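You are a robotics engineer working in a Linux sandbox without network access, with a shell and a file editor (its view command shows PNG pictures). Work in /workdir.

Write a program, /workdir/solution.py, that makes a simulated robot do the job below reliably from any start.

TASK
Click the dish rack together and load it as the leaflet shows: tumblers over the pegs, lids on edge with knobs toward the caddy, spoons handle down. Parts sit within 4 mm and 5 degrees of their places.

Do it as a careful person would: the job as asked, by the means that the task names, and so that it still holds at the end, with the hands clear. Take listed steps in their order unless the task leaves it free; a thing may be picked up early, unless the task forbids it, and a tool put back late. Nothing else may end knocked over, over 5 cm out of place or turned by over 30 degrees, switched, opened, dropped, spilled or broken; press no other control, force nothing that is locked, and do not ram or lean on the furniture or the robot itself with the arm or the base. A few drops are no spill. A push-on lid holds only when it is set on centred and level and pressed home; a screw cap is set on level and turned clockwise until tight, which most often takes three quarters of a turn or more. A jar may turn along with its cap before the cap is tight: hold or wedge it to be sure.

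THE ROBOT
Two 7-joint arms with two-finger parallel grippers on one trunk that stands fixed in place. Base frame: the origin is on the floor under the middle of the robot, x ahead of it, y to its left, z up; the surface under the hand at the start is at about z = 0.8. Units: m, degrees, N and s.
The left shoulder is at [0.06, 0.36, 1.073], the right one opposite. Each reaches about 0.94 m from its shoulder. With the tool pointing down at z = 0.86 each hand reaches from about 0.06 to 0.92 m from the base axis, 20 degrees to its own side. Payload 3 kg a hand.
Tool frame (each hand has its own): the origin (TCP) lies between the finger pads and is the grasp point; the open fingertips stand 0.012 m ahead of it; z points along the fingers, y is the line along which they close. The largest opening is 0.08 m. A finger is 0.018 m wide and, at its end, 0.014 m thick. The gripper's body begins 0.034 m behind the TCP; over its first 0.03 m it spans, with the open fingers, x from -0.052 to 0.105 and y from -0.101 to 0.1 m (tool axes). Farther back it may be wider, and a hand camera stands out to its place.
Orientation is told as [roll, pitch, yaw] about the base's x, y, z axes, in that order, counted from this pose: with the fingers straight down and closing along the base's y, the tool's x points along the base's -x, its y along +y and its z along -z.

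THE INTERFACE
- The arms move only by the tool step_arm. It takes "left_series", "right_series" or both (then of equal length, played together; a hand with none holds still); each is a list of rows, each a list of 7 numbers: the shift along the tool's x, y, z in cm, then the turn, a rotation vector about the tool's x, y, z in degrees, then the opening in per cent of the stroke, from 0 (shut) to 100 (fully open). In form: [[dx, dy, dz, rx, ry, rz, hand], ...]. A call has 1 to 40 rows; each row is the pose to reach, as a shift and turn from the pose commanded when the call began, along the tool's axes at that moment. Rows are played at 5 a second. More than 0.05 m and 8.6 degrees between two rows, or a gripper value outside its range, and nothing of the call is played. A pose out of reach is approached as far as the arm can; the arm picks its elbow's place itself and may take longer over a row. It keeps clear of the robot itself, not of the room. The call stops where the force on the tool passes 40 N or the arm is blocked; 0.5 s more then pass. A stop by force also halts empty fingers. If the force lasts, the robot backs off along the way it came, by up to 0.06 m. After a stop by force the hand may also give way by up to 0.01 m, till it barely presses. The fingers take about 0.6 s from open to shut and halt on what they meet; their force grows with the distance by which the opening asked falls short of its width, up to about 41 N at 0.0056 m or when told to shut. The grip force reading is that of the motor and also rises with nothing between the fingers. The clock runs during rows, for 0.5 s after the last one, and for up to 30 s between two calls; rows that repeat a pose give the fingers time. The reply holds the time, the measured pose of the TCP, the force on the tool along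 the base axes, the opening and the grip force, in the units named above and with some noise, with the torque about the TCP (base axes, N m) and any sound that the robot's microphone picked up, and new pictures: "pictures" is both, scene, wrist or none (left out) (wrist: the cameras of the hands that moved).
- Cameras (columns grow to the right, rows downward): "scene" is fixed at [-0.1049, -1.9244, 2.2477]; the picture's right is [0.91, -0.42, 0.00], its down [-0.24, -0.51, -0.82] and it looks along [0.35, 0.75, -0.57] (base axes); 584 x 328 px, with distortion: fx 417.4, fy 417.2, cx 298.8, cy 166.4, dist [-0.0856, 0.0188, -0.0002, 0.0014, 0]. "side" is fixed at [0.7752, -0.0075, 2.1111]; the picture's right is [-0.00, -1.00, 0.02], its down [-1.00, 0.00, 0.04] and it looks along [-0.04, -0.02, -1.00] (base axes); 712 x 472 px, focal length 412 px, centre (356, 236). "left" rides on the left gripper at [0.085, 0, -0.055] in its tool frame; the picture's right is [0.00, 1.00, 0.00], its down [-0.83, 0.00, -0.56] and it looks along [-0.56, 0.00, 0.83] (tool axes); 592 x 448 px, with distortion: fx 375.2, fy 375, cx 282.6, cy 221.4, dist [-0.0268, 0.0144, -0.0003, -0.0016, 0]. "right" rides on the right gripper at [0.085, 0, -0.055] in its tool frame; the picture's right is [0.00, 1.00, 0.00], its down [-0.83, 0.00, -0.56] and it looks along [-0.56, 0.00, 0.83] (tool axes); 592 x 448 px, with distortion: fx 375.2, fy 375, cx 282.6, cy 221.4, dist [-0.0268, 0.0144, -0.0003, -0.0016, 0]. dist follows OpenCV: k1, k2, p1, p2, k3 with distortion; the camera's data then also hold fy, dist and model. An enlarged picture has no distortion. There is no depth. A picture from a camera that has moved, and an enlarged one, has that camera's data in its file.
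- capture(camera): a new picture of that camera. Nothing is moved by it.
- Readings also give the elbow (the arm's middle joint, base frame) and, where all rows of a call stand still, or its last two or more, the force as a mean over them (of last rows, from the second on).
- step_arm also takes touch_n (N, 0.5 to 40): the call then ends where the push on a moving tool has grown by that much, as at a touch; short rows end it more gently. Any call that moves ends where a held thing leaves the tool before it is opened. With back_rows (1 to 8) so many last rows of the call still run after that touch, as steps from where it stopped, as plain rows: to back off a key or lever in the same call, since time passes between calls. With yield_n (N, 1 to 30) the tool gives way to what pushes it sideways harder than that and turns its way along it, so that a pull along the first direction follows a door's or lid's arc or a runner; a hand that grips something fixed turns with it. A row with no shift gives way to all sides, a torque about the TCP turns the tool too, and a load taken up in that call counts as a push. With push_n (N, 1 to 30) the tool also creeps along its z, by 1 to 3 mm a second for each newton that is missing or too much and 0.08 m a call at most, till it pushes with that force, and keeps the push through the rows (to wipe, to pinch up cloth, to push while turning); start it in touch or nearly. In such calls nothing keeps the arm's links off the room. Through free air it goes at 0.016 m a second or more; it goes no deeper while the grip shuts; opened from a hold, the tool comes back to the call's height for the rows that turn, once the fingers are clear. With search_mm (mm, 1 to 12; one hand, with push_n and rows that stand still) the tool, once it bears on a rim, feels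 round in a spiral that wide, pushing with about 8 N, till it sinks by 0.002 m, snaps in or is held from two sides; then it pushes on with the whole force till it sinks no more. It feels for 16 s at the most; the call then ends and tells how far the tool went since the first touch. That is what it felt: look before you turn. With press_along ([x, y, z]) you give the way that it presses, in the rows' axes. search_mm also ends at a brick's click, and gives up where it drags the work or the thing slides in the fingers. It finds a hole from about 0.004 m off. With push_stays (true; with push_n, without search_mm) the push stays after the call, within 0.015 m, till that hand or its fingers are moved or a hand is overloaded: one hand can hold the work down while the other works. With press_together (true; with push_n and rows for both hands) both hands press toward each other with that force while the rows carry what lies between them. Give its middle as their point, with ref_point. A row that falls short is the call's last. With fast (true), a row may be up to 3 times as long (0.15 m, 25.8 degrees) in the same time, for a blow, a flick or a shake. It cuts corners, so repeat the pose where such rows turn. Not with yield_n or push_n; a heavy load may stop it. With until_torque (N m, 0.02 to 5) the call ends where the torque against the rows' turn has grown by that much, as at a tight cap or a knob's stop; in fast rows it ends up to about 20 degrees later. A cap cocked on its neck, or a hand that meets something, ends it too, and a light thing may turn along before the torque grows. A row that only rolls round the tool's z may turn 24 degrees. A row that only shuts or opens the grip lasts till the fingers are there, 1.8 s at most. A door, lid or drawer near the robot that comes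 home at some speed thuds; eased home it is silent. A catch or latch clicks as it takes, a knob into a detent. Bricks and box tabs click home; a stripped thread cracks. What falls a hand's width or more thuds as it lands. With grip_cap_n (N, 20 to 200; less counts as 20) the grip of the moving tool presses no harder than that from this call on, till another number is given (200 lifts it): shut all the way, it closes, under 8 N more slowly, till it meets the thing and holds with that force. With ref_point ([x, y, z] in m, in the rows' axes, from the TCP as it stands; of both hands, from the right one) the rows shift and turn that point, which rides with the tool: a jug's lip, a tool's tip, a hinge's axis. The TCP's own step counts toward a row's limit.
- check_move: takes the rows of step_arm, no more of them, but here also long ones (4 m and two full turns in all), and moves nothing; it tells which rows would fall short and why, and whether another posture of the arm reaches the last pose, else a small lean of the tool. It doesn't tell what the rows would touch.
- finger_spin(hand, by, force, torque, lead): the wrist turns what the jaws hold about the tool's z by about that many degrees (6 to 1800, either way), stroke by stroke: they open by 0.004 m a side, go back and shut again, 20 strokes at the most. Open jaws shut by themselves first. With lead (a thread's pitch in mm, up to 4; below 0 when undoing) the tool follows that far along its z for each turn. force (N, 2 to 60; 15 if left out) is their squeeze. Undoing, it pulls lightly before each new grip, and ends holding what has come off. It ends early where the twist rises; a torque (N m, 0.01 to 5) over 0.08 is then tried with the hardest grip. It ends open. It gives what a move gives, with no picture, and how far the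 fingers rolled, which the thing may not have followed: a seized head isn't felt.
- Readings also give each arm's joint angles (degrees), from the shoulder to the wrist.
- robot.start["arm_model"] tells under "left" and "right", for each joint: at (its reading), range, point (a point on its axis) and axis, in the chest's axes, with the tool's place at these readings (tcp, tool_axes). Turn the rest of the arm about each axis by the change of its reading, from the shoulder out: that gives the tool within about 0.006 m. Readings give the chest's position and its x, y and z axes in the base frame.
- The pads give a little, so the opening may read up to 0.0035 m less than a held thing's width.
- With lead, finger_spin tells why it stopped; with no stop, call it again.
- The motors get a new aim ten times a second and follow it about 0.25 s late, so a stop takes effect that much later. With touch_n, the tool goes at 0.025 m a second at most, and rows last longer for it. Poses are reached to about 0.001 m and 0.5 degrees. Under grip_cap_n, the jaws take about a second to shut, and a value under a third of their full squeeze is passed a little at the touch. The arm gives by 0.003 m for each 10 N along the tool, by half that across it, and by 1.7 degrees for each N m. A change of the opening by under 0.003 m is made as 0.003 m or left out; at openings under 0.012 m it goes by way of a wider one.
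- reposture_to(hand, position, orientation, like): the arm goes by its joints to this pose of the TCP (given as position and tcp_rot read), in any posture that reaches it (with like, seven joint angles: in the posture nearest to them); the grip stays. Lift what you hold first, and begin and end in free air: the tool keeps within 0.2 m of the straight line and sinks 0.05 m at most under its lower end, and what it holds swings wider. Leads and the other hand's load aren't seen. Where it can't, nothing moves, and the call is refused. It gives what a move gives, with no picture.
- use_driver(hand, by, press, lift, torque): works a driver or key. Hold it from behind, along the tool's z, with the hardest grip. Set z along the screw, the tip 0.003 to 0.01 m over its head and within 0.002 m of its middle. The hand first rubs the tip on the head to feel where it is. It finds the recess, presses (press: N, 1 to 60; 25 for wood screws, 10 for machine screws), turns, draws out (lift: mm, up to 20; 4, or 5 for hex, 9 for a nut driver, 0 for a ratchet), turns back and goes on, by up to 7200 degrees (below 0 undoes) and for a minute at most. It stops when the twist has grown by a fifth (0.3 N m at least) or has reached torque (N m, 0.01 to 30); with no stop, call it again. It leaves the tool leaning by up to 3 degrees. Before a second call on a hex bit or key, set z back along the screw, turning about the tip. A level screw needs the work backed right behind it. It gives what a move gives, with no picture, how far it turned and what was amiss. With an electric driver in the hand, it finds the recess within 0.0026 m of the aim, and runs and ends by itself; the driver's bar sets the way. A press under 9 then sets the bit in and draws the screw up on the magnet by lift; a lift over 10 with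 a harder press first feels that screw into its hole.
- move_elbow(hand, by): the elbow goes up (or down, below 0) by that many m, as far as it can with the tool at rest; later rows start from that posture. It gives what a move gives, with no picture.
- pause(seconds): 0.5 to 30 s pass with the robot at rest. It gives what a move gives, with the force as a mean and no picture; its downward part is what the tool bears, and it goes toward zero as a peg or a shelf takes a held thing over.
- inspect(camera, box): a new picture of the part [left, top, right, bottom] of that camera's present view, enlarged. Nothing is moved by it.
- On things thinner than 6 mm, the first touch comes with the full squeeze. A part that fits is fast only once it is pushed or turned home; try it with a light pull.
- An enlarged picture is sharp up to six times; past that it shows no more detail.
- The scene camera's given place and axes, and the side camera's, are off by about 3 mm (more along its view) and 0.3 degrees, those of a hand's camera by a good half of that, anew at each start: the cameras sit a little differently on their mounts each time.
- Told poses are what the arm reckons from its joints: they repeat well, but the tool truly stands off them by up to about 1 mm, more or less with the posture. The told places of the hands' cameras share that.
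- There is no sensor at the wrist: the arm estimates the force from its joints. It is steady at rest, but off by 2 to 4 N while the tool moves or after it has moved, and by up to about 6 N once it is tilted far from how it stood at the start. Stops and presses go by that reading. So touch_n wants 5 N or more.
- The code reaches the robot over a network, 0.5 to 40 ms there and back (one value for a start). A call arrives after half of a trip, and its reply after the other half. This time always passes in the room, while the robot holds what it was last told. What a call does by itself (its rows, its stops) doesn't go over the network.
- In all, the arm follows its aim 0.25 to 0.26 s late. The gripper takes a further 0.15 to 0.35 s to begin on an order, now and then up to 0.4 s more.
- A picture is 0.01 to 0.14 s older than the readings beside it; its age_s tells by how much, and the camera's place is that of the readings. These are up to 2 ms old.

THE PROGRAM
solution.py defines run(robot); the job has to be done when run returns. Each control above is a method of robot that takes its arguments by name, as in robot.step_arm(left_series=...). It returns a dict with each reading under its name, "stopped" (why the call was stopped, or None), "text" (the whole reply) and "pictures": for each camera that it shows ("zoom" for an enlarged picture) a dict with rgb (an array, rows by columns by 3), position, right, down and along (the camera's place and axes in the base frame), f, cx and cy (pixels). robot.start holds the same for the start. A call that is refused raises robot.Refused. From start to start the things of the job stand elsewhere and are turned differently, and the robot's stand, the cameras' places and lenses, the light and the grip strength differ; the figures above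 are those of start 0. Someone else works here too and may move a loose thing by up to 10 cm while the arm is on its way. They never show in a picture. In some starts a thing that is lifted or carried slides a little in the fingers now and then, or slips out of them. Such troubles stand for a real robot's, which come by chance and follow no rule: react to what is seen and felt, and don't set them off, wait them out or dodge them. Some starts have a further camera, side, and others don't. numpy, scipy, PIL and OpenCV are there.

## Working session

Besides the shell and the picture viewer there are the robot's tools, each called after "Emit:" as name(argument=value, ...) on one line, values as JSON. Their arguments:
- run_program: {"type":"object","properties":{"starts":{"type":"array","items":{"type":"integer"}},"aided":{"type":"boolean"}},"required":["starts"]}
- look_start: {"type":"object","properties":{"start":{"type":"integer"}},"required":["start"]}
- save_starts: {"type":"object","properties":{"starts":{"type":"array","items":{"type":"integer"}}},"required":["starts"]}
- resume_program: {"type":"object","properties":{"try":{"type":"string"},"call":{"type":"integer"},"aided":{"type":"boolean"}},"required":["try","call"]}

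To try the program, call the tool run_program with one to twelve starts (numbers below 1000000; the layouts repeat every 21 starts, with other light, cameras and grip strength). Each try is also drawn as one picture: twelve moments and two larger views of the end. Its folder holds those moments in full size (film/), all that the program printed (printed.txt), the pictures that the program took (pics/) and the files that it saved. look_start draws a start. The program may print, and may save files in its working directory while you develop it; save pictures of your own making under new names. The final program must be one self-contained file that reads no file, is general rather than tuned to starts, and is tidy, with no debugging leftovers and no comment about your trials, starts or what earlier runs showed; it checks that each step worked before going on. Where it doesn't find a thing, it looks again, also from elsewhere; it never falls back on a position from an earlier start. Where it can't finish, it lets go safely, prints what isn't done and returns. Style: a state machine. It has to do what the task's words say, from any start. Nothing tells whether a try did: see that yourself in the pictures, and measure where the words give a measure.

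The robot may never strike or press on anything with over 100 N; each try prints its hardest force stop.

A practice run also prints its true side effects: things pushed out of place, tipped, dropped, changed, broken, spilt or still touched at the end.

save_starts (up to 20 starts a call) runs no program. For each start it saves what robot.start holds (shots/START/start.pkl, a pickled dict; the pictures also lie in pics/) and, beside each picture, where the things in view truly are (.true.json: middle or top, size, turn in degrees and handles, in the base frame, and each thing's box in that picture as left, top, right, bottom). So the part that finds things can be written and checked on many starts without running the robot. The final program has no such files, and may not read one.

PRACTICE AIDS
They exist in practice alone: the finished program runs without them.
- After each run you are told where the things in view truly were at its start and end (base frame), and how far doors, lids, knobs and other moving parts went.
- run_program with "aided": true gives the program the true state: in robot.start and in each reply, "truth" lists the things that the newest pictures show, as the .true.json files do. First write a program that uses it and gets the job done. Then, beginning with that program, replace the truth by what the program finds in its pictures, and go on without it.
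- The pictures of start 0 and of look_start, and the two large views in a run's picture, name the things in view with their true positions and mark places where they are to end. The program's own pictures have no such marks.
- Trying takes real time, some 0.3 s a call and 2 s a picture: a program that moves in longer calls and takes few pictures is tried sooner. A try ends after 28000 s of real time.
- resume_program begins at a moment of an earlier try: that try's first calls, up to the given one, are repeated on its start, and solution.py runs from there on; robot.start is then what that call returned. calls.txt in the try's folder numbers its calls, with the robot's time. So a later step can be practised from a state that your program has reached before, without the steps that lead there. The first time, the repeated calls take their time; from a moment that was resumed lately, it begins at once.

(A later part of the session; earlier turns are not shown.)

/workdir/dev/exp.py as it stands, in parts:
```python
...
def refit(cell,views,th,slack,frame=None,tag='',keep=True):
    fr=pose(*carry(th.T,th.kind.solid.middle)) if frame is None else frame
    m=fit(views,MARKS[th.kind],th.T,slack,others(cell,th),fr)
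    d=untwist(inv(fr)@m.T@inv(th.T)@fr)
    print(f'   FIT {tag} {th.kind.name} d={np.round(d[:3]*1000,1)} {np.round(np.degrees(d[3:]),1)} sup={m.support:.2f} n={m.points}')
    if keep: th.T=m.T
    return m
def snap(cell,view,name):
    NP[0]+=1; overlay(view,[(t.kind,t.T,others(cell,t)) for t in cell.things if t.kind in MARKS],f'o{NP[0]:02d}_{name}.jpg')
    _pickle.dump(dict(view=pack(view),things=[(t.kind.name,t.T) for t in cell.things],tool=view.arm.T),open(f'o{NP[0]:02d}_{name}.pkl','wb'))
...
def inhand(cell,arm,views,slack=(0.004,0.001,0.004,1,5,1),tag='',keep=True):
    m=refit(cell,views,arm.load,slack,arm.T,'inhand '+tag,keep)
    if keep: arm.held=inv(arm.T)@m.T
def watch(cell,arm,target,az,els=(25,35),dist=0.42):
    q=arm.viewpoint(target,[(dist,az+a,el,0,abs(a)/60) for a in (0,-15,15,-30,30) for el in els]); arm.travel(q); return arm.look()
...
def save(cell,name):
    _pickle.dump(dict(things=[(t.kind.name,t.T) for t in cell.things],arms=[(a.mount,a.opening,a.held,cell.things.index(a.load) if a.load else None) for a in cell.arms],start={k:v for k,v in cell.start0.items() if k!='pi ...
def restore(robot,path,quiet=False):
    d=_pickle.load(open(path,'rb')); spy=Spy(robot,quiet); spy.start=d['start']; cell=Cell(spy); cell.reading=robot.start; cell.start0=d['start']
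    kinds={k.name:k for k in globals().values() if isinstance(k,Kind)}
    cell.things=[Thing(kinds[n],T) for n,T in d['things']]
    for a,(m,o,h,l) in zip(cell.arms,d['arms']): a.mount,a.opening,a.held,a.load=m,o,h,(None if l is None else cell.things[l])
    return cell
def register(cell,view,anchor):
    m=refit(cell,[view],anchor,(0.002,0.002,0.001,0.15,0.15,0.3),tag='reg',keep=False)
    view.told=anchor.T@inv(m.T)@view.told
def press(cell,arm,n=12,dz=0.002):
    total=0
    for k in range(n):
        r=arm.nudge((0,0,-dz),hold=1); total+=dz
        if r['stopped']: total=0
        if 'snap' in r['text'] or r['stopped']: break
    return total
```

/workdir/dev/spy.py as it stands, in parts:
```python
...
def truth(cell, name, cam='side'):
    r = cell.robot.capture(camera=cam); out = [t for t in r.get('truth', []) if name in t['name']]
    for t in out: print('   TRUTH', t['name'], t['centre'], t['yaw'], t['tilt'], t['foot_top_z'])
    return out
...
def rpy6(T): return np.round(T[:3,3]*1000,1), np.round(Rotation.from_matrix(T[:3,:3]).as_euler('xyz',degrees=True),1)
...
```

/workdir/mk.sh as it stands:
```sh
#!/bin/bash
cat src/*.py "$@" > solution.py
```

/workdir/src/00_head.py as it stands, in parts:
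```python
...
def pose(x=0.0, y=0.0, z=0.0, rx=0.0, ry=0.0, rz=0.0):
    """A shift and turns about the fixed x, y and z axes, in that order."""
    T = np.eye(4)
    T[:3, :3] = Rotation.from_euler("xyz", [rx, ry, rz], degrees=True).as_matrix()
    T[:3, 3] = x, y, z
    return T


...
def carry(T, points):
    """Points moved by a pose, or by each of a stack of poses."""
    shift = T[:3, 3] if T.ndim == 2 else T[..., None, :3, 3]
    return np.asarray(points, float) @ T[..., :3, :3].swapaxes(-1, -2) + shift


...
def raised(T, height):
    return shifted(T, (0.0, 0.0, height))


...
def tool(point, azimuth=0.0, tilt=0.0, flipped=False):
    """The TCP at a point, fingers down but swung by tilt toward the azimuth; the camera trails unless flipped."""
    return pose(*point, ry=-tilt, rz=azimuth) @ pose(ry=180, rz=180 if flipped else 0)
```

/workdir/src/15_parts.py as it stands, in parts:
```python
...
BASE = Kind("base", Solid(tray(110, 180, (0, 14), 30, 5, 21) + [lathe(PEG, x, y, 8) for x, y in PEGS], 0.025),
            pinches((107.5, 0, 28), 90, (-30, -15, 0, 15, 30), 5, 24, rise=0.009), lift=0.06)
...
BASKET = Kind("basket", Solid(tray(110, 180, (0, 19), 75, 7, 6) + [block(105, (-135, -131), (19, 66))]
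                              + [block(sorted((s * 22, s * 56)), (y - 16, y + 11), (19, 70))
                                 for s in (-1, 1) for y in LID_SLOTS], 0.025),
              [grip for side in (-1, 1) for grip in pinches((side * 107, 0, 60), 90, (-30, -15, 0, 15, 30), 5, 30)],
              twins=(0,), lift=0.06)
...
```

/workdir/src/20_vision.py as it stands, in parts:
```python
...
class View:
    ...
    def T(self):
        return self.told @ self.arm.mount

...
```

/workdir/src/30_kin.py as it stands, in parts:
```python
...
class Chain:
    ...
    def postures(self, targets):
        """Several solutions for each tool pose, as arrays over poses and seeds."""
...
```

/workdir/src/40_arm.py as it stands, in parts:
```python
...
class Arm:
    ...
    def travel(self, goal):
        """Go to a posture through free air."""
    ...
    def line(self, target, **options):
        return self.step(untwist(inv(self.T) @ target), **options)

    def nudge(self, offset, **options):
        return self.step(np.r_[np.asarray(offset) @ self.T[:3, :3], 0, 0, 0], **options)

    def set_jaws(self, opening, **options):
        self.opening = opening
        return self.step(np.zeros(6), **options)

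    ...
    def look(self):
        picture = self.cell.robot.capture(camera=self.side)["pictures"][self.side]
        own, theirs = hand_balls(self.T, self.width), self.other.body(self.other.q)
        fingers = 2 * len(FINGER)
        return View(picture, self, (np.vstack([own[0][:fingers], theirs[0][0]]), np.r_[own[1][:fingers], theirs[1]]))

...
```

```bash
cd /workdir && cat src/30_kin.py src/40_arm.py
```

```text
# ---------------------------------------------------------------- arm model

def balls(radius, xs, ys, zs):
    return np.array([(x, y, z, radius) for x in xs for y in ys for z in zs], float) / 1000


FINGER = np.vstack([balls(5, (-4, 4), (5, 9), (7, -1, -9)), balls(10, (0,), (12,), (-18,)),
                    balls(12, (0,), (14,), (-28,))])
PALM = np.vstack([balls(21, (0,), range(-80, 81, 20), (-55, -84)), balls(8, (-12, 12), range(-92, 93, 23), (-42,)),
                  balls(13, (-40,), (-6, 6), (-55, -68)), balls(21, (93,), (0,), (-64,)),
                  balls(15, (70,), (0,), (-78,)), balls(15, (46,), (0,), (-88,)),
                  balls(46, (0,), (0,), (-130, -165, -210, -250)), balls(28, (0,), (62,), (-130,))])
CAMERA = pose(0.085, 0, -0.055, ry=-34.2) @ pose(rz=90)
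HAND = np.vstack([FINGER, FINGER * (1, -1, 1, 1), PALM])
SPREAD = np.outer(np.repeat([0.5, -0.5, 0], [len(FINGER), len(FINGER), len(PALM)]), (0, 1, 0))


def hand_balls(T, opening):
    """Centres and radii of balls that fill the gripper, its camera and the wrist."""
    return carry(T, HAND[:, :3] + SPREAD * np.asarray(opening)[..., None, None]), HAND[:, 3]


class Chain:
    """Kinematics of one arm, for many postures at once."""

    def __init__(self, model, chest):
        self.at = np.array(model["at"], float)
        self.low, self.high = np.array(model["range"], float).T
        self.points = carry(chest, model["point"])
        self.axes = unit(np.array(model["axis"]) @ chest[:3, :3].T)
        self.tcp = np.eye(4)
        self.tcp[:3, :3] = Rotation.from_matrix(np.array(model["tool_axes"]).T).as_matrix()
        self.tcp[:3, 3] = model["tcp"]
        self.tcp = chest @ self.tcp
        self.cross = np.array([np.cross(np.eye(3), axis) for axis in self.axes])
        self.shoulder = self.points[0]

    def forward(self, q):
        """Tool poses, and the point and axis of every joint."""
        turn = np.radians(np.atleast_2d(q) - self.at)
        R, p = np.tile(np.eye(3), (len(turn), 1, 1)), np.zeros((len(turn), 3))
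        points, axes = np.empty((len(turn), 7, 3)), np.empty((len(turn), 7, 3))
        for j, K in enumerate(self.cross):
            points[:, j], axes[:, j] = R @ self.points[j] + p, R @ self.axes[j]
            a = turn[:, j, None, None]
            R = R @ (np.eye(3) + np.sin(a) * K + (1 - np.cos(a)) * (K @ K))
            p = points[:, j] - R @ self.points[j]
        T = np.tile(np.eye(4), (len(turn), 1, 1))
        T[:, :3, :3], T[:, :3, 3] = R @ self.tcp[:3, :3], R @ self.tcp[:3, 3] + p
        return T, points, axes

    def link_balls(self, q):
        _, p, a = self.forward(q)
        forearm = a[:, 4] * ((p[:, 3] - p[:, 4]) * a[:, 4]).sum(1, keepdims=True)
        centres = [p[:, 1] + share * (p[:, 2] - p[:, 1]) for share in (0.3, 0.65, 1.0)]
        for side in (-0.055, 0.055):
            centres += [p[:, 3] + side * a[:, 3]] + [p[:, 4] + side * a[:, 5] + share * forearm for share in (0, 0.18)]
        centres += [p[:, 4] + share * forearm for share in (0, 0.36, 0.54, 0.72, 0.9)]
        return np.stack(centres, 1), np.full(len(centres), 0.072)

    def linearise(self, targets, q):
        T, points, axes = self.forward(q)
        turn = Rotation.from_matrix(targets[:, :3, :3] @ T[:, :3, :3].swapaxes(1, 2)).as_rotvec()
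        error = np.c_[targets[:, :3, 3] - T[:, :3, 3], 0.25 * turn]
        return error, np.concatenate([np.cross(axes, T[:, None, :3, 3] - points), 0.25 * axes], 2)

    def awkward(self, q):
        """The cost of nearing joint limits or a dropped elbow, and its slope."""
        over, under = np.exp((q - self.high) / 14), np.exp((self.low - q) / 14)
        weight = np.array([0, 0, 0.6, 0, 0.15, 0, 0]) / 90 ** 2
        return (3 * (over + under) + weight * q * q).sum(1), 3 * (over - under) / 14 + 2 * weight * q

    def solve(self, targets, q, steps=5, relax=0):
        """Postures for the tool poses, going on from q, and their costs (infinite where they fail)."""
        for step in range(steps + relax):
            error, J = self.linearise(targets, q)
            error *= 0.1 / np.maximum(norm(error, axis=1, keepdims=True), 0.1)
            drift = np.clip(-15 * self.awkward(q)[1], -0.15, 0.15) * (step < relax)
            error -= (drift[:, None] @ J)[:, 0]
            damping = (3e-3 if step < relax / 2 else 2e-5) * np.eye(6)
            move = (J @ np.linalg.solve(J.swapaxes(1, 2) @ J + damping, error[..., None]))[..., 0] + drift
            q = np.clip(q + np.degrees(np.clip(move, -0.5, 0.5)), self.low + 4, self.high - 4)
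        error, J = self.linearise(targets, q)
        agility = np.sqrt(np.abs(np.linalg.eigvalsh(J.swapaxes(1, 2) @ J)[:, 0]))
        cost = self.awkward(q)[0] + (0.03 / (agility + 1e-6)) ** 2
        return q, np.where((norm(error, axis=1) < 5e-4) & (agility > 0.02), cost, np.inf)

    def postures(self, targets):
        """Several solutions for each tool pose, as arrays over poses and seeds."""
        seeds = np.array([(0, 20, elbow, 100, -elbow, 70, roll) for elbow in (-35, 35) for roll in (-150, -45, 60)],
                         float)
        q = np.tile(seeds, (len(targets), 1, 1))
        wrist = targets[:, :3, 3] - 0.2 * targets[:, :3, 2] - self.shoulder
        q[..., 0] = np.degrees(np.arctan2(wrist[:, 1:2], wrist[:, :1])) - 0.8 * seeds[:, 2]
        q, cost = self.solve(np.repeat(targets, len(seeds), 0), q.reshape(-1, 7), relax=24)
        return q.reshape(len(targets), -1, 7), cost.reshape(len(targets), -1)


# ---------------------------------------------------------------- planning and moving

class Cell:
    """The robot, its latest readings and what is known to stand on the table."""

    def __init__(self, robot):
        self.robot = robot
        self.reading = robot.start
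        self.things = []
        self.arms = [Arm(self, side) for side in ("left", "right")]

    def call(self, control, **arguments):
        self.reading = getattr(self.robot, control)(**arguments)
        for arm in self.arms:
            if arm.load:
                arm.load.T = arm.T @ arm.held
        return self.reading

    def gaps(self, centres, radii, skip=(), floor=True):
        """The smallest gap to the room and its things, for each set of balls."""
        gap = np.minimum(LEFT_WALL - centres[..., 1], BACK_WALL - centres[..., 0])
        if floor:
            gap = np.minimum(gap, centres[..., 2] - TABLE)
        within = np.max(radii) + 0.04
        low, high = centres.reshape(-1, 3).min(0) - within, centres.reshape(-1, 3).max(0) + within
        for thing in self.things:
            corners = carry(thing.T, thing.kind.solid.corners)
            if thing not in skip and (corners.max(0) > low).all() and (corners.min(0) < high).all():
                gap = np.minimum(gap, thing.kind.solid.distance(carry(inv(thing.T), centres), within))
        return np.minimum((gap - radii).min(-1), 0.04)


@dataclass
class Visit:
    """A straight way down to or up from a grip: the hovers of the empty and the loaded hand, and their postures."""
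    contact: np.ndarray
    empty: np.ndarray
    q_empty: np.ndarray
    q_loaded: np.ndarray


class Arm:
    def __init__(self, cell, side):
        start = cell.robot.start
        chest = pose(*start["chest position"])
        chest[:3, :3] = np.array(start["chest axes"]).T
        self.cell, self.side = cell, side
        self.chain = Chain(start["arm_model"][side], chest)
        self.home = np.array([0, -45, 0, 135, 0, 80, 0], float)
        self.opening = 0.08
        self.load, self.held = None, None
        self.mount = np.eye(4)

    def read(self, name):
        return np.array(self.cell.reading[f"{self.side}_{name}"], float)

    @property
    def T(self):
        return pose(*self.read("position"), *self.read("tcp_rot")) @ pose(ry=180)

    @property
    def q(self):
        return self.read("joint angles")

    @property
    def width(self):
        return float(self.read("grip_width"))

    @property
    def other(self):
        return next(arm for arm in self.cell.arms if arm is not self)

    def body(self, q):
        """Balls that fill the arm in these postures."""
        hand, links = hand_balls(self.chain.forward(q)[0], self.width), self.chain.link_balls(q)
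        return np.concatenate([hand[0], links[0]], 1), np.r_[hand[1], links[1]]

    def gaps(self, q):
        """How far the arm and its load stay from everything, the other arm included, in each posture."""
        centres, radii = self.body(q)
        if self.load:
            skin = carry(self.chain.forward(q)[0] @ self.held, self.load.kind.solid.skin)
            centres, radii = np.concatenate([centres, skin], 1), np.r_[radii, np.zeros(skin.shape[1])]
        theirs, sizes = (part[..., 2 * len(FINGER)::2, :] if part.ndim == 3 else part[2 * len(FINGER)::2]
                         for part in self.other.body(self.other.q))
        between = cdist(centres.reshape(-1, 3), theirs[0]) - sizes
        between = (between.min(1).reshape(len(centres), -1) - radii).min(1) - 0.02
        return np.minimum(self.cell.gaps(centres, radii, skip=[self.load]), between)

    # -- choosing grips

    def visits(self, thing, grips, places, lift, touching=()):
        """Costs and visits for every grip at every place of the thing; touching names what it may rub on there."""
        cell, solid = self.cell, thing.kind.solid
        shape = (len(grips), len(places))
        places = np.tile(places, (len(grips), 1, 1))
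        contact = places @ np.repeat([grip.T for grip in grips], shape[1], 0)
        opening, width = np.repeat([(grip.opening, grip.width) for grip in grips], shape[1], 0).T
        cost = np.full(len(contact), np.inf)
        found = np.full(len(contact), None)
        wrist = contact[:, :3, 3] - 0.21 * contact[:, :3, 2]
        live = np.flatnonzero((norm(wrist - self.chain.shoulder, axis=1) < 0.82) & (contact[:, 2, 2] < 0.1))

        def hand_gap(way):
            gap = np.full(len(live), np.inf)
            for share in (0, 0.15, 0.35, 0.65, 1):
                centres, radii = hand_balls(shifted(contact[live], share * way), opening[live])
                own = solid.distance(carry(inv(places[live]), centres), 0.06) - radii
                gap = np.minimum(gap, np.where(own.min(1) > 0, cell.gaps(centres, radii, [thing]), -1))
            return gap

        if len(live):
            ways = np.stack([np.tile((0, 0, 0.1), (len(live), 1)), -0.1 * contact[live, :3, 2]])
            gaps = np.stack([hand_gap(way) for way in ways])
            pick = (gaps[1] > gaps[0] + 0.001).astype(int), np.arange(len(live))
            clear = gaps[pick] > 0.001
            live, way, gap = live[clear], ways[pick][clear], gaps[pick][clear]
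        if len(live):
            q, costs = self.chain.postures(contact[live])
            links = cell.gaps(*self.chain.link_balls(q.reshape(-1, 7)), [thing]).reshape(costs.shape)
            costs = costs + np.where(links > 0.005, np.exp(-links / 0.015), np.inf)
            q, total, ends = q[np.arange(len(q)), costs.argmin(1)], costs.min(1), []
            for offset in (way, np.array([0, 0, lift])):
                end = q
                for share in (0.5, 1):
                    end, extra = self.chain.solve(shifted(contact[live], share * offset), end)
                    total = total + 0.15 * extra
                ends.append(end)
            for share in (0.2, 0.6, 1):
                gap = np.minimum(gap, cell.gaps(*hand_balls(raised(contact[live], share * lift), width[live]), [thing]))
                skin = carry(raised(places[live], share * lift), solid.skin)
                total[cell.gaps(skin, 0.0, [thing, *touching], floor=False) < 0.001] = np.inf
            cost[live] = total + np.where(gap > 0.001, 3 * np.exp(-gap / 0.005), np.inf)
            for k, n in enumerate(live):
                found[n] = Visit(contact[n], shifted(contact[n], way[k]), ends[0][k], ends[1][k])
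        return cost.reshape(shape), found.reshape(shape)

    # -- moving

    def passable(self, a, b, margin):
        share = np.linspace(0, 1, int(np.abs(b - a).max() / 2.5) + 4)[:, None]
        q = a + share * (b - a)
        tcp = self.chain.forward(q)[0][:, :3, 3]
        straight = tcp[0] + share * (tcp[-1] - tcp[0])
        if norm(tcp - straight, axis=1).max() > 0.16 or tcp[:, 2].min() < straight[:, 2].min() - 0.04:
            return False
        gaps = self.gaps(q)
        away = norm(np.stack([q - a, q - b]), axis=2)
        return (gaps >= np.minimum(margin, (gaps[[0, -1], None] - 0.002 + 0.0005 * away).min(0))).all()

    def route(self, goal, barred):
        """Postures to pass on the way to the goal, by a lazy search among raised and scattered ones."""
        start = self.q
        if not barred and self.passable(start, goal, 0.025):
            return [goal]
        nodes = [start, goal]
        for q in (start, goal):
            T = self.chain.forward(q)[0]
            for _ in range(4):
                T = shifted(T, (0, 0, 0.06))
                q = self.chain.solve(T, np.atleast_2d(q), steps=8)[0][0]
                nodes.append(q)
        rng = np.random.default_rng(len(barred))
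        nodes += list(rng.dirichlet(np.ones(3), 40) @ np.array([nodes[5], nodes[9], self.home])
                      + rng.normal(0, 12, (40, 7)))
        nodes = np.clip(nodes, self.chain.low + 4, self.chain.high - 4)
        nodes = nodes[(self.gaps(nodes) > 0.012) | (np.arange(len(nodes)) < 2)]
        for margin in (0.025, 0.008):
            length = cdist(nodes, nodes) + 30
            for a, b in barred:
                length[np.ix_(norm(nodes - a, axis=1) < 3, norm(nodes - b, axis=1) < 3)] = 0
            checked = set()
            for _ in range(250):
                before = dijkstra(length, indices=0, return_predecessors=True)[1]
                path = [1]
                while path[0] > 0:
                    path.insert(0, before[path[0]])
                if path[0] < 0:
                    break
                legs = [leg for leg in zip(path, path[1:]) if leg not in checked]
                blocked = next((leg for leg in legs if not self.passable(*nodes[list(leg)], margin)), None)
                if blocked is None:
                    return list(nodes[path[1:]])
                checked.update(legs[:legs.index(blocked)])
                length[blocked] = 0
        raise Trouble(f"the {self.side} arm finds no free way")

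    def travel(self, goal):
        """Go to a posture through free air."""
        barred = []
        while np.abs(self.q - goal).max() > 0.5:
            if len(barred) > 5:
                raise Trouble(f"the {self.side} arm refuses every way")
            for q in self.route(goal, barred):
                T = self.chain.forward(q)[0][0]
                try:
                    reply = self.cell.call("reposture_to", hand=self.side, position=T[:3, 3].tolist(),
                                           orientation=roll_pitch_yaw(T), like=q.tolist())
                except self.cell.robot.Refused:
                    barred.append((self.q, q))
                    break
                if reply["stopped"]:
                    raise Trouble(f"the {self.side} arm was stopped: {reply['stopped']}")
            else:
                return

    def step(self, step, pace=0.04, hold=0, **options):
        """Move by a six-vector in the tool's axes from the commanded pose."""
        count = math.ceil(max(norm(step[:3]) / pace, norm(step[3:]) / (3 * pace), 1e-3))
        count = min(count, 40 - hold)
        rows = [[*(100 * step[:3] * share), *np.degrees(step[3:] * share), 1250 * self.opening]
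                for share in np.minimum(np.arange(1, count + hold + 1) / count, 1)]
        options.setdefault("pictures", "none")
        return self.cell.call("step_arm", **{f"{self.side}_series": np.array(rows).tolist()}, **options)

    def line(self, target, **options):
        return self.step(untwist(inv(self.T) @ target), **options)

    def nudge(self, offset, **options):
        return self.step(np.r_[np.asarray(offset) @ self.T[:3, :3], 0, 0, 0], **options)

    def set_jaws(self, opening, **options):
        self.opening = opening
        return self.step(np.zeros(6), **options)

    # -- looking

    def look(self):
        picture = self.cell.robot.capture(camera=self.side)["pictures"][self.side]
        own, theirs = hand_balls(self.T, self.width), self.other.body(self.other.q)
        fingers = 2 * len(FINGER)
        return View(picture, self, (np.vstack([own[0][:fingers], theirs[0][0]]), np.r_[own[1][:fingers], theirs[1]]))

    def viewpoint(self, target, stances):
        """The best posture to look at a point from; stances are (distance, azimuth, elevation, roll, handicap)."""
        cameras = np.array([pose(*target, ry=90 + elevation, rz=azimuth) @ pose(z=-distance, rz=90 + roll)
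                            for distance, azimuth, elevation, roll, _ in stances])
        q, cost = self.chain.postures(cameras @ inv(CAMERA))
        cost = (cost + np.array(stances)[:, 4:] + np.abs(q - self.q).max(-1) / 400).ravel()
        for k in np.argsort(cost)[:np.isfinite(cost).sum()]:
            if self.gaps(q.reshape(-1, 7)[k])[0] > 0.02:
                return q.reshape(-1, 7)[k]
        return None
```

```bash
cd /workdir && cat dev/spy.py dev/exp.py dev/e7.py dev/e8.py dev/fake.py dev/e6.py
```

```text
import time as _time, pickle as _pickle
class Spy:
    def __init__(s, robot, quiet=False):
        s._r = robot; s.start = robot.start; s.Refused = robot.Refused; s.n = 0; s.quiet = quiet; s.truth=[]
    def __getattr__(s, name):
        def f(**kw):
            try: l = getattr(s._r, name)(**kw)
            except s.Refused as e:
                print('   REFUSED', name, str(e)[:300]); raise
            s.n += 1
            if 'truth' in l and l.get('pictures'): s.truth = l['truth']
            h = kw.get('hand') or ('left' if 'left_series' in kw else 'right' if 'right_series' in kw else None)
            if name == 'pause': h = getattr(s, 'h', 'right')
            if h and name != 'check_move':
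                s.h = h
                extra = [x[:160] for x in l['text'].split('\n') if not x.startswith(('left_', 'right_', 'chest', 'time_s', 'pictures', 'left joints', 'right joints', 'stops so far', 'truth'))]
                if not s.quiet or extra:
                    print(f"#{s.n} t={l['time_s']} {h[0]} {name[:4]} p={l[h+'_position']} r={l[h+'_tcp_rot']} F={l[h+'_force']} w={l[h+'_grip_width']}" + (f" T={l[h+'_torque']}" if name == 'pause' else '') + (f" dq={np.abs(np.array(l[h+'_joint angles'])-kw['like']).max():.0f}" if 'like' in kw else ''), *extra)
            return l
        return f
def truth(cell, name, cam='side'):
    r = cell.robot.capture(camera=cam); out = [t for t in r.get('truth', []) if name in t['name']]
    for t in out: print('   TRUTH', t['name'], t['centre'], t['yaw'], t['tilt'], t['foot_top_z'])
    return out
def from_truth(t):
    n, c, yaw = t['name'], t['centre'], t['yaw']
    if n == 'rack base': return Thing(BASE, pose(c[0], c[1], c[2]-0.029, rz=yaw))
    if n == 'rack basket': return Thing(BASKET, pose(c[0], c[1], c[2]-0.037, rz=yaw-180))
    if n == 'spoon caddy': return Thing(CADDY, pose(c[0], c[1], c[2]-0.042, rz=yaw))
    if 'tumbler' in n: return Thing(TUMBLER, pose(c[0], c[1], c[2]-0.040))
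    if 'lid' in n: return Thing(LARGE_LID if 'large' in n else SMALL_LID, pose(c[0], c[1], c[2]-0.019))
    if 'spoon' in n: return Thing(SPOON, pose(c[0], c[1], c[2], rz=yaw) @ pose(rx=90) @ pose(z=-0.079))
def rpy6(T): return np.round(T[:3,3]*1000,1), np.round(Rotation.from_matrix(T[:3,:3]).as_euler('xyz',degrees=True),1)
def overlay(view, items, name=None, gain=0.7):
    im=(255*(view.rgb/255.)**gain).astype(np.uint8); im=cv2.resize(im,None,fx=2,fy=2,interpolation=cv2.INTER_CUBIC)
    for kind,T,others in items:
        for (pieces,paint),col in zip(MARKS[kind],[(0,255,0),(255,0,255),(255,255,0)]):
            P,n=outline(view,pieces,T,others)
            for u,v in view.project(carry(T,P))*2+0.5: cv2.circle(im,(int(round(u*4)),int(round(v*4))),3,col,-1,cv2.LINE_AA,2)
    im=np.ascontiguousarray(im[::-1,::-1])
    if name: cv2.imwrite(name,im[...,::-1],[cv2.IMWRITE_JPEG_QUALITY,88])
    return im
def pack(v):
    d=dict(v.__dict__); d['arm']=v.arm.side; d['layers']={}; d['mount']=v.arm.mount; d['robot_depth']=v.robot_depth.astype(np.float16); return d
def unpack(d,arms):
    v=View.__new__(View); v.__dict__.update(d); v.arm=[a for a in arms if a.side==d['arm']][0]; v.layers={}; v.robot_depth=v.robot_depth.astype(np.float32); return v
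SURVEY = {
    "left": [((0.55, 0.33), 0.46, 0, 70, 0), ((0.86, 0.33), 0.50, 10, 62, 180), ((0.83, 0.08), 0.50, -25, 55, 0),
             ((0.55, 0.10), 0.42, -80, 68, 0), ((0.68, 0.27), 0.36, 0, 80, 90)],
    "right": [((0.57, -0.52), 0.46, 0, 70, 0), ((0.80, -0.52), 0.46, -10, 65, 180), ((0.83, -0.18), 0.50, 25, 55, 0),
              ((0.57, -0.15), 0.42, 80, 68, 0), ((0.62, -0.33), 0.36, 0, 80, -90)],
}
FOG = Kind("unseen things", Solid([block((380, 1200), (-900, 640), (0, 160)), block((950, 1200), (-900, -150), (0, 320))], 0.3))
def survey(cell):
    keep=cell.things; cell.things=[Thing(FOG,pose(z=TABLE))]; views=[]
    for arm in cell.arms:
        arm.other.travel(arm.other.home)
        for xy,d,az,el,roll in SURVEY[arm.side]:
            q=arm.viewpoint((*xy,TABLE),[(d,az,el,roll+r,abs(r)/30) for r in (0,-30,30,-60,60)])
            if q is None: print('no viewpoint',xy); continue
            arm.travel(q); views.append(arm.look())
    cell.things=keep
    return views
def twins(kind,T): return np.array([T@pose(rz=a) for a in kind.twins])
def choose(cell,thing,goal,arms,touching=(),lift=None,grips=None,on=()):
    best=(np.inf,); grips=grips or thing.kind.grips
    for arm in arms:
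        starts,ends=twins(thing.kind,thing.T),twins(thing.kind,goal)
        a,va=arm.visits(thing,grips,starts,thing.kind.lift,on); b,vb=arm.visits(thing,grips,ends,lift or thing.kind.lift,touching)
        c=a.min(1)+b.min(1)+[g.cost for g in grips]; g=c.argmin()
        if c[g]<best[0]: i,j=a[g].argmin(),b[g].argmin(); best=(c[g],arm,grips[g],starts[i],va[g,i],ends[j],vb[g,j],g)
    print('CHOOSE',thing.kind.name,round(best[0],2),best[1].side if len(best)>1 else None,best[-1])
    return best[1:7]
def others(cell,th): return [t for t in cell.things if t is not th]
NP=[0]
def refit(cell,views,th,slack,frame=None,tag='',keep=True):
    fr=pose(*carry(th.T,th.kind.solid.middle)) if frame is None else frame
    m=fit(views,MARKS[th.kind],th.T,slack,others(cell,th),fr)
    d=untwist(inv(fr)@m.T@inv(th.T)@fr)
    print(f'   FIT {tag} {th.kind.name} d={np.round(d[:3]*1000,1)} {np.round(np.degrees(d[3:]),1)} sup={m.support:.2f} n={m.points}')
    if keep: th.T=m.T
    return m
def snap(cell,view,name):
    NP[0]+=1; overlay(view,[(t.kind,t.T,others(cell,t)) for t in cell.things if t.kind in MARKS],f'o{NP[0]:02d}_{name}.jpg')
    _pickle.dump(dict(view=pack(view),things=[(t.kind.name,t.T) for t in cell.things],tool=view.arm.T),open(f'o{NP[0]:02d}_{name}.pkl','wb'))
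def pick(cell,arm,th,grip,start,visit):
    th.T=start
    if arm.opening<0.079: arm.set_jaws(0.08)
    arm.travel(visit.q_empty); v=arm.look(); refit(cell,[v],th,(0.005,0.005,0.0005,0.3,0.3,3),tag='hover')
    contact=th.T@grip.T; way=visit.empty[:3,3]-visit.contact[:3,3]
    arm.opening=grip.opening; arm.line(shifted(contact,0.3*way),pace=0.025); arm.line(contact,touch_n=10); arm.set_jaws(0)
    arm.load,arm.held=th,inv(arm.T)@th.T
    arm.nudge((0,0,0.01),pace=0.01); arm.nudge((0,0,th.kind.lift-0.01),pace=0.03)
def inhand(cell,arm,views,slack=(0.004,0.001,0.004,1,5,1),tag='',keep=True):
    m=refit(cell,views,arm.load,slack,arm.T,'inhand '+tag,keep)
    if keep: arm.held=inv(arm.T)@m.T
def watch(cell,arm,target,az,els=(25,35),dist=0.42):
    q=arm.viewpoint(target,[(dist,az+a,el,0,abs(a)/60) for a in (0,-15,15,-30,30) for el in els]); arm.travel(q); return arm.look()
def release(cell,arm,grip,visit):
    arm.load=None; arm.set_jaws(grip.opening); arm.nudge(visit.empty[:3,3]-visit.contact[:3,3],pace=0.025)
def save(cell,name):
    _pickle.dump(dict(things=[(t.kind.name,t.T) for t in cell.things],arms=[(a.mount,a.opening,a.held,cell.things.index(a.load) if a.load else None) for a in cell.arms],start={k:v for k,v in cell.start0.items() if k!='pictures'}),open(name+'.pkl','wb')); print('SAVED',name,'after call',cell.robot.n)
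def restore(robot,path,quiet=False):
    d=_pickle.load(open(path,'rb')); spy=Spy(robot,quiet); spy.start=d['start']; cell=Cell(spy); cell.reading=robot.start; cell.start0=d['start']
    kinds={k.name:k for k in globals().values() if isinstance(k,Kind)}
    cell.things=[Thing(kinds[n],T) for n,T in d['things']]
    for a,(m,o,h,l) in zip(cell.arms,d['arms']): a.mount,a.opening,a.held,a.load=m,o,h,(None if l is None else cell.things[l])
    return cell
def register(cell,view,anchor):
    m=refit(cell,[view],anchor,(0.002,0.002,0.001,0.15,0.15,0.3),tag='reg',keep=False)
    view.told=anchor.T@inv(m.T)@view.told
def press(cell,arm,n=12,dz=0.002):
    total=0
    for k in range(n):
        r=arm.nudge((0,0,-dz),hold=1); total+=dz
        if r['stopped']: total=0
        if 'snap' in r['text'] or r['stopped']: break
    return total
def run(robot):
    cell=Cell(Spy(robot,quiet=True)); L,R=cell.arms; cell.start0=robot.start
    views=survey(cell); calibrate(views,cell.arms); R.travel(R.home)
    cell.things=[from_truth(t) for t in robot.start['truth']]
    n=np.array([0.98498,-0.17267,0]); o=np.array([0.46956,0.19458,0.824])
    cell.things+=[Thing(PANEL,pose(*(o+n*k),rz=80.06)) for k in (0.005,0.075)]+[Thing(HOLDER,pose(*(o+n*0.04-(0,0,0.024)),rz=80.06)),Thing(LEAFLET,pose(0.96,-0.51,0.8))]
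    of=lambda k:[t for t in cell.things if t.kind is k]
    base=of(BASE)[0]
    arm,grip,start,va,end,vb=choose(cell,base,pose(0.745,-0.115,0.8),[R])
    pick(cell,arm,base,grip,start,va); arm.travel(vb.q_loaded); v=arm.look(); inhand(cell,arm,[v],(0.003,0.002,0.003,4,3,1)); snap(cell,v,'base')
    arm.line(raised(end@grip.T,0.01)); arm.nudge((0,0,-0.01),pace=0.005); release(cell,arm,grip,vb); base.T=end
    v=watch(cell,R,base.T[:3,3],20,(60,70),0.36); refit(cell,[v],base,(0.005,0.005,0,0,0,3)); truth(cell,'base')
    if abs(wrap(heading(base.T)))>90: base.T=base.T@pose(rz=180)
    for panel,s,arm in zip(of(PANEL),(-1,1),(R,L)):
        arm.other.travel(arm.other.home)
        arm,grip,start,va,end,vb=choose(cell,panel,base.T@pose(0,s*0.1695,0.032),[arm],[base],0.07,on=of(HOLDER))
        pick(cell,arm,panel,grip,start,va); arm.travel(vb.q_loaded); v=arm.look()
        w=watch(cell,arm.other,end[:3,3]+(0,0,0.07),90*s,(25,35),0.45)
        inhand(cell,arm,[v],tag='own',keep=False); inhand(cell,arm,[w],tag='watch',keep=False); inhand(cell,arm,[v,w]); refit(cell,[v],base,(0.005,0.005,0,0,0,3),keep=False); refit(cell,[w],base,(0.005,0.005,0,0,0,3),keep=False)
        snap(cell,v,'panel'); snap(cell,w,'panelw')
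        contact=end@inv(arm.held); print('contact',rpy6(contact)); cell.robot.quiet=False
        arm.line(raised(contact,0.025)); arm.line(raised(contact,0.025)); arm.nudge((0,0,-0.03),touch_n=8); total=0
        for k in range(9):
            r=arm.nudge((0,0,-0.002),hold=1); total+=0.002
            if r['stopped']: total=0
            if 'snap' in r['text'] or r['stopped']: break
        arm.nudge((0,0,total)); cell.robot.quiet=True; release(cell,arm,grip,vb); panel.T=end
        w=arm.other.look(); refit(cell,[w],panel,(0.003,0.003,0.004,2,2,2),keep=False); snap(cell,w,'panelseated')
    L.travel(L.home); save(cell,'a')
    cups=sorted(of(TUMBLER),key=lambda t:-t.T[1,3])
    for k,((x,y),cup) in enumerate(zip(PEGS,cups)):
        arm,grip,start,va,end,vb=choose(cell,cup,base.T@pose(x/1000,y/1000,0.012),[R],[base])
        pick(cell,arm,cup,grip,start,va); arm.travel(vb.q_loaded); v=arm.look(); inhand(cell,arm,[v]); refit(cell,[v],base,(0.005,0.005,0,0,0,3),keep=False); snap(cell,v,'cup')
        contact=end@inv(arm.held); cell.robot.quiet=False
        arm.line(raised(contact,0.012),pace=0.025); arm.line(raised(contact,-0.005),touch_n=7); print('contact',rpy6(contact)[0]); cell.robot.quiet=True
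        release(cell,arm,grip,vb); cup.T=end; v=arm.look(); refit(cell,[v],cup,(0.005,0.005,0.0005,0.3,0.3,0),keep=False); snap(cell,v,'cupset')
    R.travel(R.home); print([rpy6(t.T)[0] for t in cups]); truth(cell,'tumbler'); truth(cell,'base'); save(cell,'b')
def run(robot):
    cell=Cell(Spy(robot,quiet=True)); L,R=cell.arms; cell.start0=robot.start
    views=survey(cell); calibrate(views,cell.arms); R.travel(R.home)
    cell.things=[from_truth(t) for t in robot.start['truth']]
    n=np.array([0.98498,-0.17267,0]); o=np.array([0.46956,0.19458,0.824])
    cell.things+=[Thing(PANEL,pose(*(o+n*k),rz=80.06)) for k in (0.005,0.075)]+[Thing(HOLDER,pose(*(o+n*0.04-(0,0,0.024)),rz=80.06)),Thing(LEAFLET,pose(0.96,-0.51,0.8))]
    of=lambda k:[t for t in cell.things if t.kind is k]
    base=of(BASE)[0]
    arm,grip,start,va,end,vb=choose(cell,base,pose(0.745,-0.115,0.8),[R])
    pick(cell,arm,base,grip,start,va); arm.travel(vb.q_loaded)
    arm.line(raised(end@grip.T,0.01)); arm.nudge((0,0,-0.01),pace=0.005); release(cell,arm,grip,vb); base.T=end
    v=watch(cell,R,base.T[:3,3],20,(60,70),0.36); refit(cell,[v],base,(0.005,0.005,0,0,0,3))
    if abs(wrap(heading(base.T)))>90: base.T=base.T@pose(rz=180)
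    for panel,s,arm in zip(of(PANEL),(-1,1),(R,L)):
        arm.other.travel(arm.other.home)
        arm,grip,start,va,end,vb=choose(cell,panel,base.T@pose(0,s*0.1695,0.032),[arm],[base],0.07,on=of(HOLDER))
        pick(cell,arm,panel,grip,start,va); arm.travel(vb.q_loaded); arm.line(raised(end@inv(arm.held),0.03)); v=arm.look()
        w=watch(cell,arm.other,end[:3,3]+(0,0,0.04),90*s,(40,50),0.36)
        register(cell,v,base); register(cell,w,base)
        sl=(0.004,0.0015,0.004,1,5,1)
        inhand(cell,arm,[v],sl,tag='own',keep=False); inhand(cell,arm,[w],sl,tag='watch',keep=False); inhand(cell,arm,[v,w],sl)
        snap(cell,v,'panel'); snap(cell,w,'panelw')
        contact=end@inv(arm.held); print('contact',rpy6(contact)[0]); cell.robot.quiet=False
        arm.line(raised(contact,0.022)); arm.line(raised(contact,-0.004),touch_n=8); total=press(cell,arm)
        arm.nudge((0,0,total*0.7)); cell.robot.quiet=True; release(cell,arm,grip,vb); panel.T=end
        w=arm.other.look(); register(cell,w,base); refit(cell,[w],panel,(0.003,0.003,0.004,2,2,2),keep=False); snap(cell,w,'panelseated')
    R.travel(R.home); L.travel(L.home); save(cell,'a')
    bk=of(BASKET)[0]
    arm,grip,start,va,end,vb=choose(cell,bk,base.T@pose(z=0.142),[L],of(PANEL))
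    cell.robot.quiet=False
    pick(cell,arm,bk,grip,start,va); cell.call('pause',seconds=0.6); v=arm.look(); inhand(cell,arm,[v],(0.003,0.003,0.003,6,3,2)); snap(cell,v,'basket'); truth(cell,'basket')
    arm.travel(vb.q_loaded); v=arm.look(); inhand(cell,arm,[v],(0.003,0.003,0.003,6,3,2)); snap(cell,v,'basket'); truth(cell,'basket'); save(cell,'b')
    w=watch(cell,R,end[:3,3]+(0,-0.17,0.04),70,(0,-5),0.25); snap(cell,w,'under')
    w=watch(cell,R,end[:3,3]+(0,-0.1,0.05),60,(40,50),0.40); snap(cell,w,'basketw')
import pickle,glob,json,time,sys
for f in sorted(glob.glob('/workdir/src/*.py')): exec(compile(open(f).read(),f,'exec'))
exec(open('/workdir/dev/spy.py').read())
np.set_printoptions(precision=3,suppress=True,linewidth=170)
class Fake:
    class Refused(Exception): pass
    def __init__(s,n):
        s.start=pickle.load(open(f'/workdir/shots/{n}/start.pkl','rb')); s.l=dict(s.start)
        s.start['truth']=json.load(open(glob.glob(f'/workdir/shots/{n}/pics/*side.true.json')[0]))['things']
from mont import mont
def load(path):
    d=pickle.load(open(path,'rb'))
    class R: start=d['start']
    cell=Cell(R); views=[unpack(v,cell.arms) for v in d['views']]
    return cell,views,d
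def run(robot):
    cell=Cell(Spy(robot,quiet=True))
    views=survey(cell)
    tr=cell.robot.capture(camera='side').get('truth')
    _pickle.dump(dict(views=[pack(v) for v in views],truth=tr,start={k:v for k,v in robot.start.items() if k!='pictures'}),open('survey.pkl','wb'))
    t=_time.time(); fix,a,b=calibrate(views,cell.arms); print(len(a),np.median(abs(a)),np.median(abs(b)),_time.time()-t); print(np.round(fix*np.repeat([1000,57.3],3),2))
```

```bash
cd /workdir && cat dev/shape.py dev/t2.py mont.py; ls runs; tail -30 runs/012_start3/calls.txt; cat shots/3/*.true.json | head -c 2500
```

```text
import sys; sys.path.insert(0,'.')
exec(open('dev/fake.py').read())
class A0: mount=np.eye(4); side='x'
def e3(name):
    D=globals().setdefault('_E3',None) or pickle.load(open('E3.pkl','rb')); globals()['_E3']=D
    return View(D[name],A0,(np.zeros((0,3)),np.zeros(0)))
def opk(path):
    d=pickle.load(open(path,'rb')); a=type('A',(),dict(mount=d['view']['mount'],side=d['view']['arm']))
    kinds={k.name:k for k in globals().values() if isinstance(k,Kind)}
    return unpack(d['view'],[a]),[Thing(kinds[n],T) for n,T in d['things']],d['tool']
def sdist(view,pieces,T,uv):
    out=np.full(len(uv),1e3); eye=inv(view.T)@T
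    for p in pieces:
        l=carry(eye,p)
        if l[:,2].min()<0.005: continue
        q=view.pixels(l)
        if (q.max(0)<uv.min(0)-9).any() or (q.min(0)>uv.max(0)+9).any(): continue
        h=q[cv2.convexHull(q.astype(np.float32),returnPoints=False).ravel()]; e=np.roll(h,-1,0)-h; n=unit(np.c_[e[:,1],-e[:,0]]); n*=np.sign(((h-q.mean(0))*n).sum(1))[:,None]
        out=np.minimum(out,(uv@n.T-(h*n).sum(1)).max(1))
    return out
def shapefit(make,p0,data,rounds=3,ps=2.0):
    """data: [(view,T,others,slack)]"""
    names=list(p0); p=np.array([p0[k] for k in names],float); p00=p.copy(); X=np.zeros((len(data),6)); nm=len(make(**p0)); dil=np.zeros(nm)
    data=[(v,fit([v],make(**p0),T,np.array(s)*2,o).T,o,s,T) for v,T,o,s in data]
    for it in range(rounds):
        marks=make(**dict(zip(names,p))); obs=[]
        for k,(v,T,o,s,T0) in enumerate(data):
            for j,(pieces,paint) in enumerate(marks):
                P,n=outline(v,pieces,T@twist(X[k]),o)
                if len(P)<6: continue
                uv=v.project(carry(T@twist(X[k]),P)); off,st=edge_offsets(v,paint,uv,n,6 if it==0 else 3.5); ok=st>0.03
                if ok.sum()>3: obs.append((k,j,uv[ok]+off[ok,None]*n[ok]))
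        def res(p,X,dil):
            m=make(**dict(zip(names,p))); return np.concatenate([sdist(data[k][0],m[j][0],data[k][1]@twist(X[k]),uv)-dil[j] for k,j,uv in obs])
        K=np.concatenate([np.full(len(uv),k) for k,j,uv in obs]); Jm=np.concatenate([np.full(len(uv),j) for k,j,uv in obs])
        for gn in range(2):
            r=res(p,X,dil); J=np.zeros((len(r),len(p)+nm+X.size))
            for i in range(len(p)): q=p.copy(); q[i]+=0.05; J[:,i]=(res(q,X,dil)-r)/0.05
            for j in range(nm): J[:,len(p)+j]=-(Jm==j).astype(float)
            for i in range(6): Y=X.copy(); Y[:,i]+=5e-5; J[np.arange(len(r)),len(p)+nm+6*K+i]=(res(p,Y,dil)-r)/5e-5
            J[np.abs(r)>10]=0; J[:,:len(p)]=np.clip(J[:,:len(p)],-30,30)
            sig=np.r_[np.full(len(p),ps),np.full(nm,0.3),np.concatenate([np.r_[d[3][:3],np.radians(d[3][3:])] for d in data])+1e-7]
            cur=np.r_[p-p00,dil,np.concatenate([untwist(inv(d[4])@d[1]@twist(x)) for d,x in zip(data,X)])]; st=np.zeros(len(cur))
            for _ in range(6):
                w=0.3/(0.6**2+(r+J@st)**2); H=J.T*w@J+np.diag(sig**-2); st=np.linalg.solve(H,-J.T*w@r-cur/sig**2)
            p=p+st[:len(p)]; dil=dil+st[len(p):len(p)+nm]; X=X+st[len(p)+nm:].reshape(-1,6)
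    sd=np.sqrt(np.diag(inv(H)))
    print(' '.join(f'{k}={a:.2f}±{s:.2f}' for k,a,s in zip(names,p,sd)),'dil',dil,'med',np.median(abs(r)).round(2),len(r))
    return dict(zip(names,p))
def surveys(kind,paths):
    out=[]
    for path in paths:
        cell,views,d=load(path); calibrate(views,cell.arms); things=[from_truth(t) for t in d['truth']]
        for th in things:
            if th.kind is kind: out+=[(v,th.T,[x for x in things if x is not th],(0.0008,0.0008,0.0005,0.1,0.1,0.4)) for v in views if len(outline(v,MARKS[kind][0][0],th.T,())[0])>25]
    return out
exec(open('dev/fake.py').read())
r=Fake(3); cell=Cell(r); cell.things=[from_truth(t) for t in r.start['truth']]
L,R=cell.arms
of=lambda k:[t for t in cell.things if t.kind is k]
def variants(kind,T): return np.array([T@pose(rz=a) for a in kind.twins])
def show(arm,th,T,lift=None,touch=()):
    t=time.time(); c,v=arm.visits(th,th.kind.grips,variants(th.kind,T),lift or th.kind.lift,touch); print(arm.side,th.kind.name,T[:3,3],'%.2fs'%(time.time()-t),c.min(1),np.isfinite(c).sum(1))
for th in cell.things:
    show(R if th.T[1,3]<0.2 else L,th,th.T)
B=pose(0.745,-0.115,0.8); of(BASE)[0].T=B
cell.things+= [Thing(PANEL,B@pose(0,s*0.1695,0.032)) for s in (-1,1)]
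for (x,y),th in zip(PEGS,of(TUMBLER)):
    T=B@pose(x/1000,y/1000,0.012); show(R,th,T,touch=of(BASE)); th.T=T
K=B@pose(z=0.142); bk=of(BASKET)[0]; show(L,bk,K,touch=of(PANEL)); bk.T=K
for y,th in zip(LID_SLOTS,of(LARGE_LID)+of(SMALL_LID)):
    T=K@pose(0,(y+4)/1000,0.0976 if th.kind is LARGE_LID else 0.0801,rx=90); show(R,th,T,touch=[bk]); th.T=T
cd=of(CADDY)[0]; C=K@pose(0,-0.155,0.019); show(R,cd,C,touch=[bk]); cd.T=C
for x,th in zip((80,40,0),of(SPOON)):
    T=C@pose(x/1000,0,0.012,rz=180); show(R,th,T,touch=[cd]); th.T=T
import sys
from PIL import Image, ImageDraw
def mont(files,out,cols=2,scale=1.0,labels=None):
    ims=[Image.open(f).convert('RGB') if isinstance(f,str) else Image.fromarray(f) for f in files]
    ims=[i.resize((int(i.width*scale),int(i.height*scale)),Image.LANCZOS) for i in ims]
    w=max(i.width for i in ims);h=max(i.height for i in ims)
    rows=(len(ims)+cols-1)//cols
    M=Image.new('RGB',(w*cols,h*rows))
    for k,i in enumerate(ims):
        M.paste(i,((k%cols)*w,(k//cols)*h))
        l=labels[k] if labels else (files[k][-28:] if isinstance(files[k],str) else str(k))
        ImageDraw.Draw(M).text(((k%cols)*w+3,(k//cols)*h+3),str(l),fill=(255,255,0))
    M.save(out)
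if __name__=='__main__':
    mont(sys.argv[4:],sys.argv[1],int(sys.argv[2]),float(sys.argv[3]))
003_start0
004_start3
005_start3
006_start3
007_start3
008_start3
009_start3
010_start3
010_start6
011_start3
012_start3
85 106.9 s step_arm
86 107.8 s step_arm
87 108.7 s step_arm
88 109.6 s step_arm
89 110.5 s step_arm
90 111.3 s step_arm
91 113.2 s step_arm
92 114.7 s step_arm
93 114.7 s capture
94 117.7 s reposture_to
95 122.0 s reposture_to
96 123.5 s step_arm
97 126.8 s reposture_to
98 126.8 s capture
99 128.6 s step_arm
100 130.3 s step_arm
101 131.4 s step_arm
102 132.1 s step_arm
103 133.0 s step_arm
104 134.1 s pause
105 134.1 s capture
106 134.3 s capture
107 135.6 s reposture_to
108 137.4 s reposture_to
109 137.4 s capture
110 137.7 s capture
111 141.3 s reposture_to
112 141.3 s capture
113 143.3 s reposture_to
114 143.3 s capturecat: 'shots/3/*.true.json': No such file or directory
```

View /workdir/start0/pics/000_side.png

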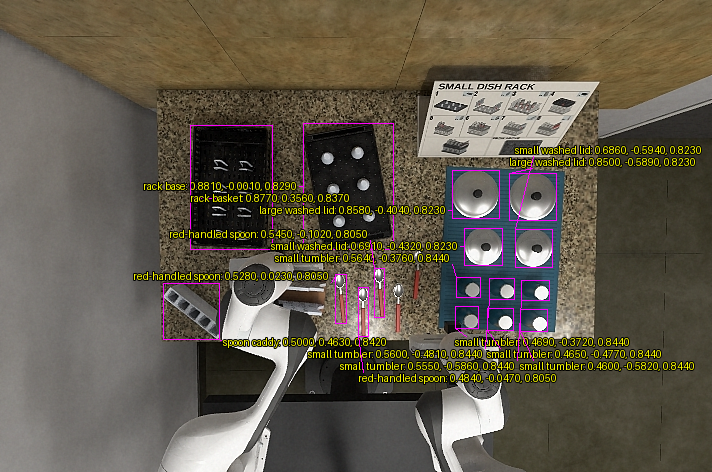

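```bash
cd /workdir && cat > dev/e9.py <<'EOF'
def run(robot):
    cell=restore(robot,'/workdir/runs/012_start3/b.pkl'); L,R=cell.arms
    of=lambda k:[t for t in cell.things if t.kind is k]
    base,bk=of(BASE)[0],of(BASKET)[0]; end=base.T@pose(z=0.142); arm=L
    cell.robot.quiet=True
    arm.line(raised(end@inv(arm.held),0.03)); v=arm.look()
    w=watch(cell,R,end[:3,3]+(0,-0.1,0.0),60,(40,50),0.40)
    register(cell,v,base); register(cell,w,base); sl=(0.003,0.003,0.003,3,3,2)
    inhand(cell,arm,[v],sl,tag='own',keep=False); inhand(cell,arm,[w],sl,tag='watch',keep=False); inhand(cell,arm,[v,w],sl)
    snap(cell,v,'basket'); snap(cell,w,'basketw')
    contact=end@inv(arm.held); print('contact',rpy6(contact)); cell.robot.quiet=False
    arm.line(raised(contact,0.022)); arm.line(raised(contact,-0.006),touch_n=10)
    w=R.look(); register(cell,w,base); inhand(cell,arm,[w],sl,tag='touch',keep=False); snap(cell,w,'touch')
    arm.load=None; arm.set_jaws(0.03); arm.nudge((0,0,0.06)); truth(cell,'basket')
    w=R.look(); register(cell,w,base); refit(cell,[w],bk,(0.003,0.003,0.005,3,3,2)); print('basket in base',rpy6(inv(base.T)@bk.T)); snap(cell,w,'set')
    R.travel(R.home); L.set_jaws(0)
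    for s in (1,-1):
        P=tool(carry(bk.T,(0,s*0.177,0.075+0.012)),90,0)
        q,c=L.chain.postures(np.array([raised(P,0.04)])); L.travel(q[0,c[0].argmin()])
        L.line(raised(P,-0.01),touch_n=7); total=press(cell,L); L.nudge((0,0,0.04+total)); truth(cell,'basket')
    L.set_jaws(0.08); L.travel(L.home)
    w=watch(cell,R,end[:3,3]+(0,0,0.0),60,(40,50),0.45); register(cell,w,base); refit(cell,[w],bk,(0.003,0.003,0.005,3,3,2)); print('basket in base',rpy6(inv(base.T)@bk.T)); snap(cell,w,'seated')
    R.travel(R.home); save(cell,'c')
EOF
./mk.sh dev/spy.py dev/exp.py dev/e9.py
```

```text
(no output)
```

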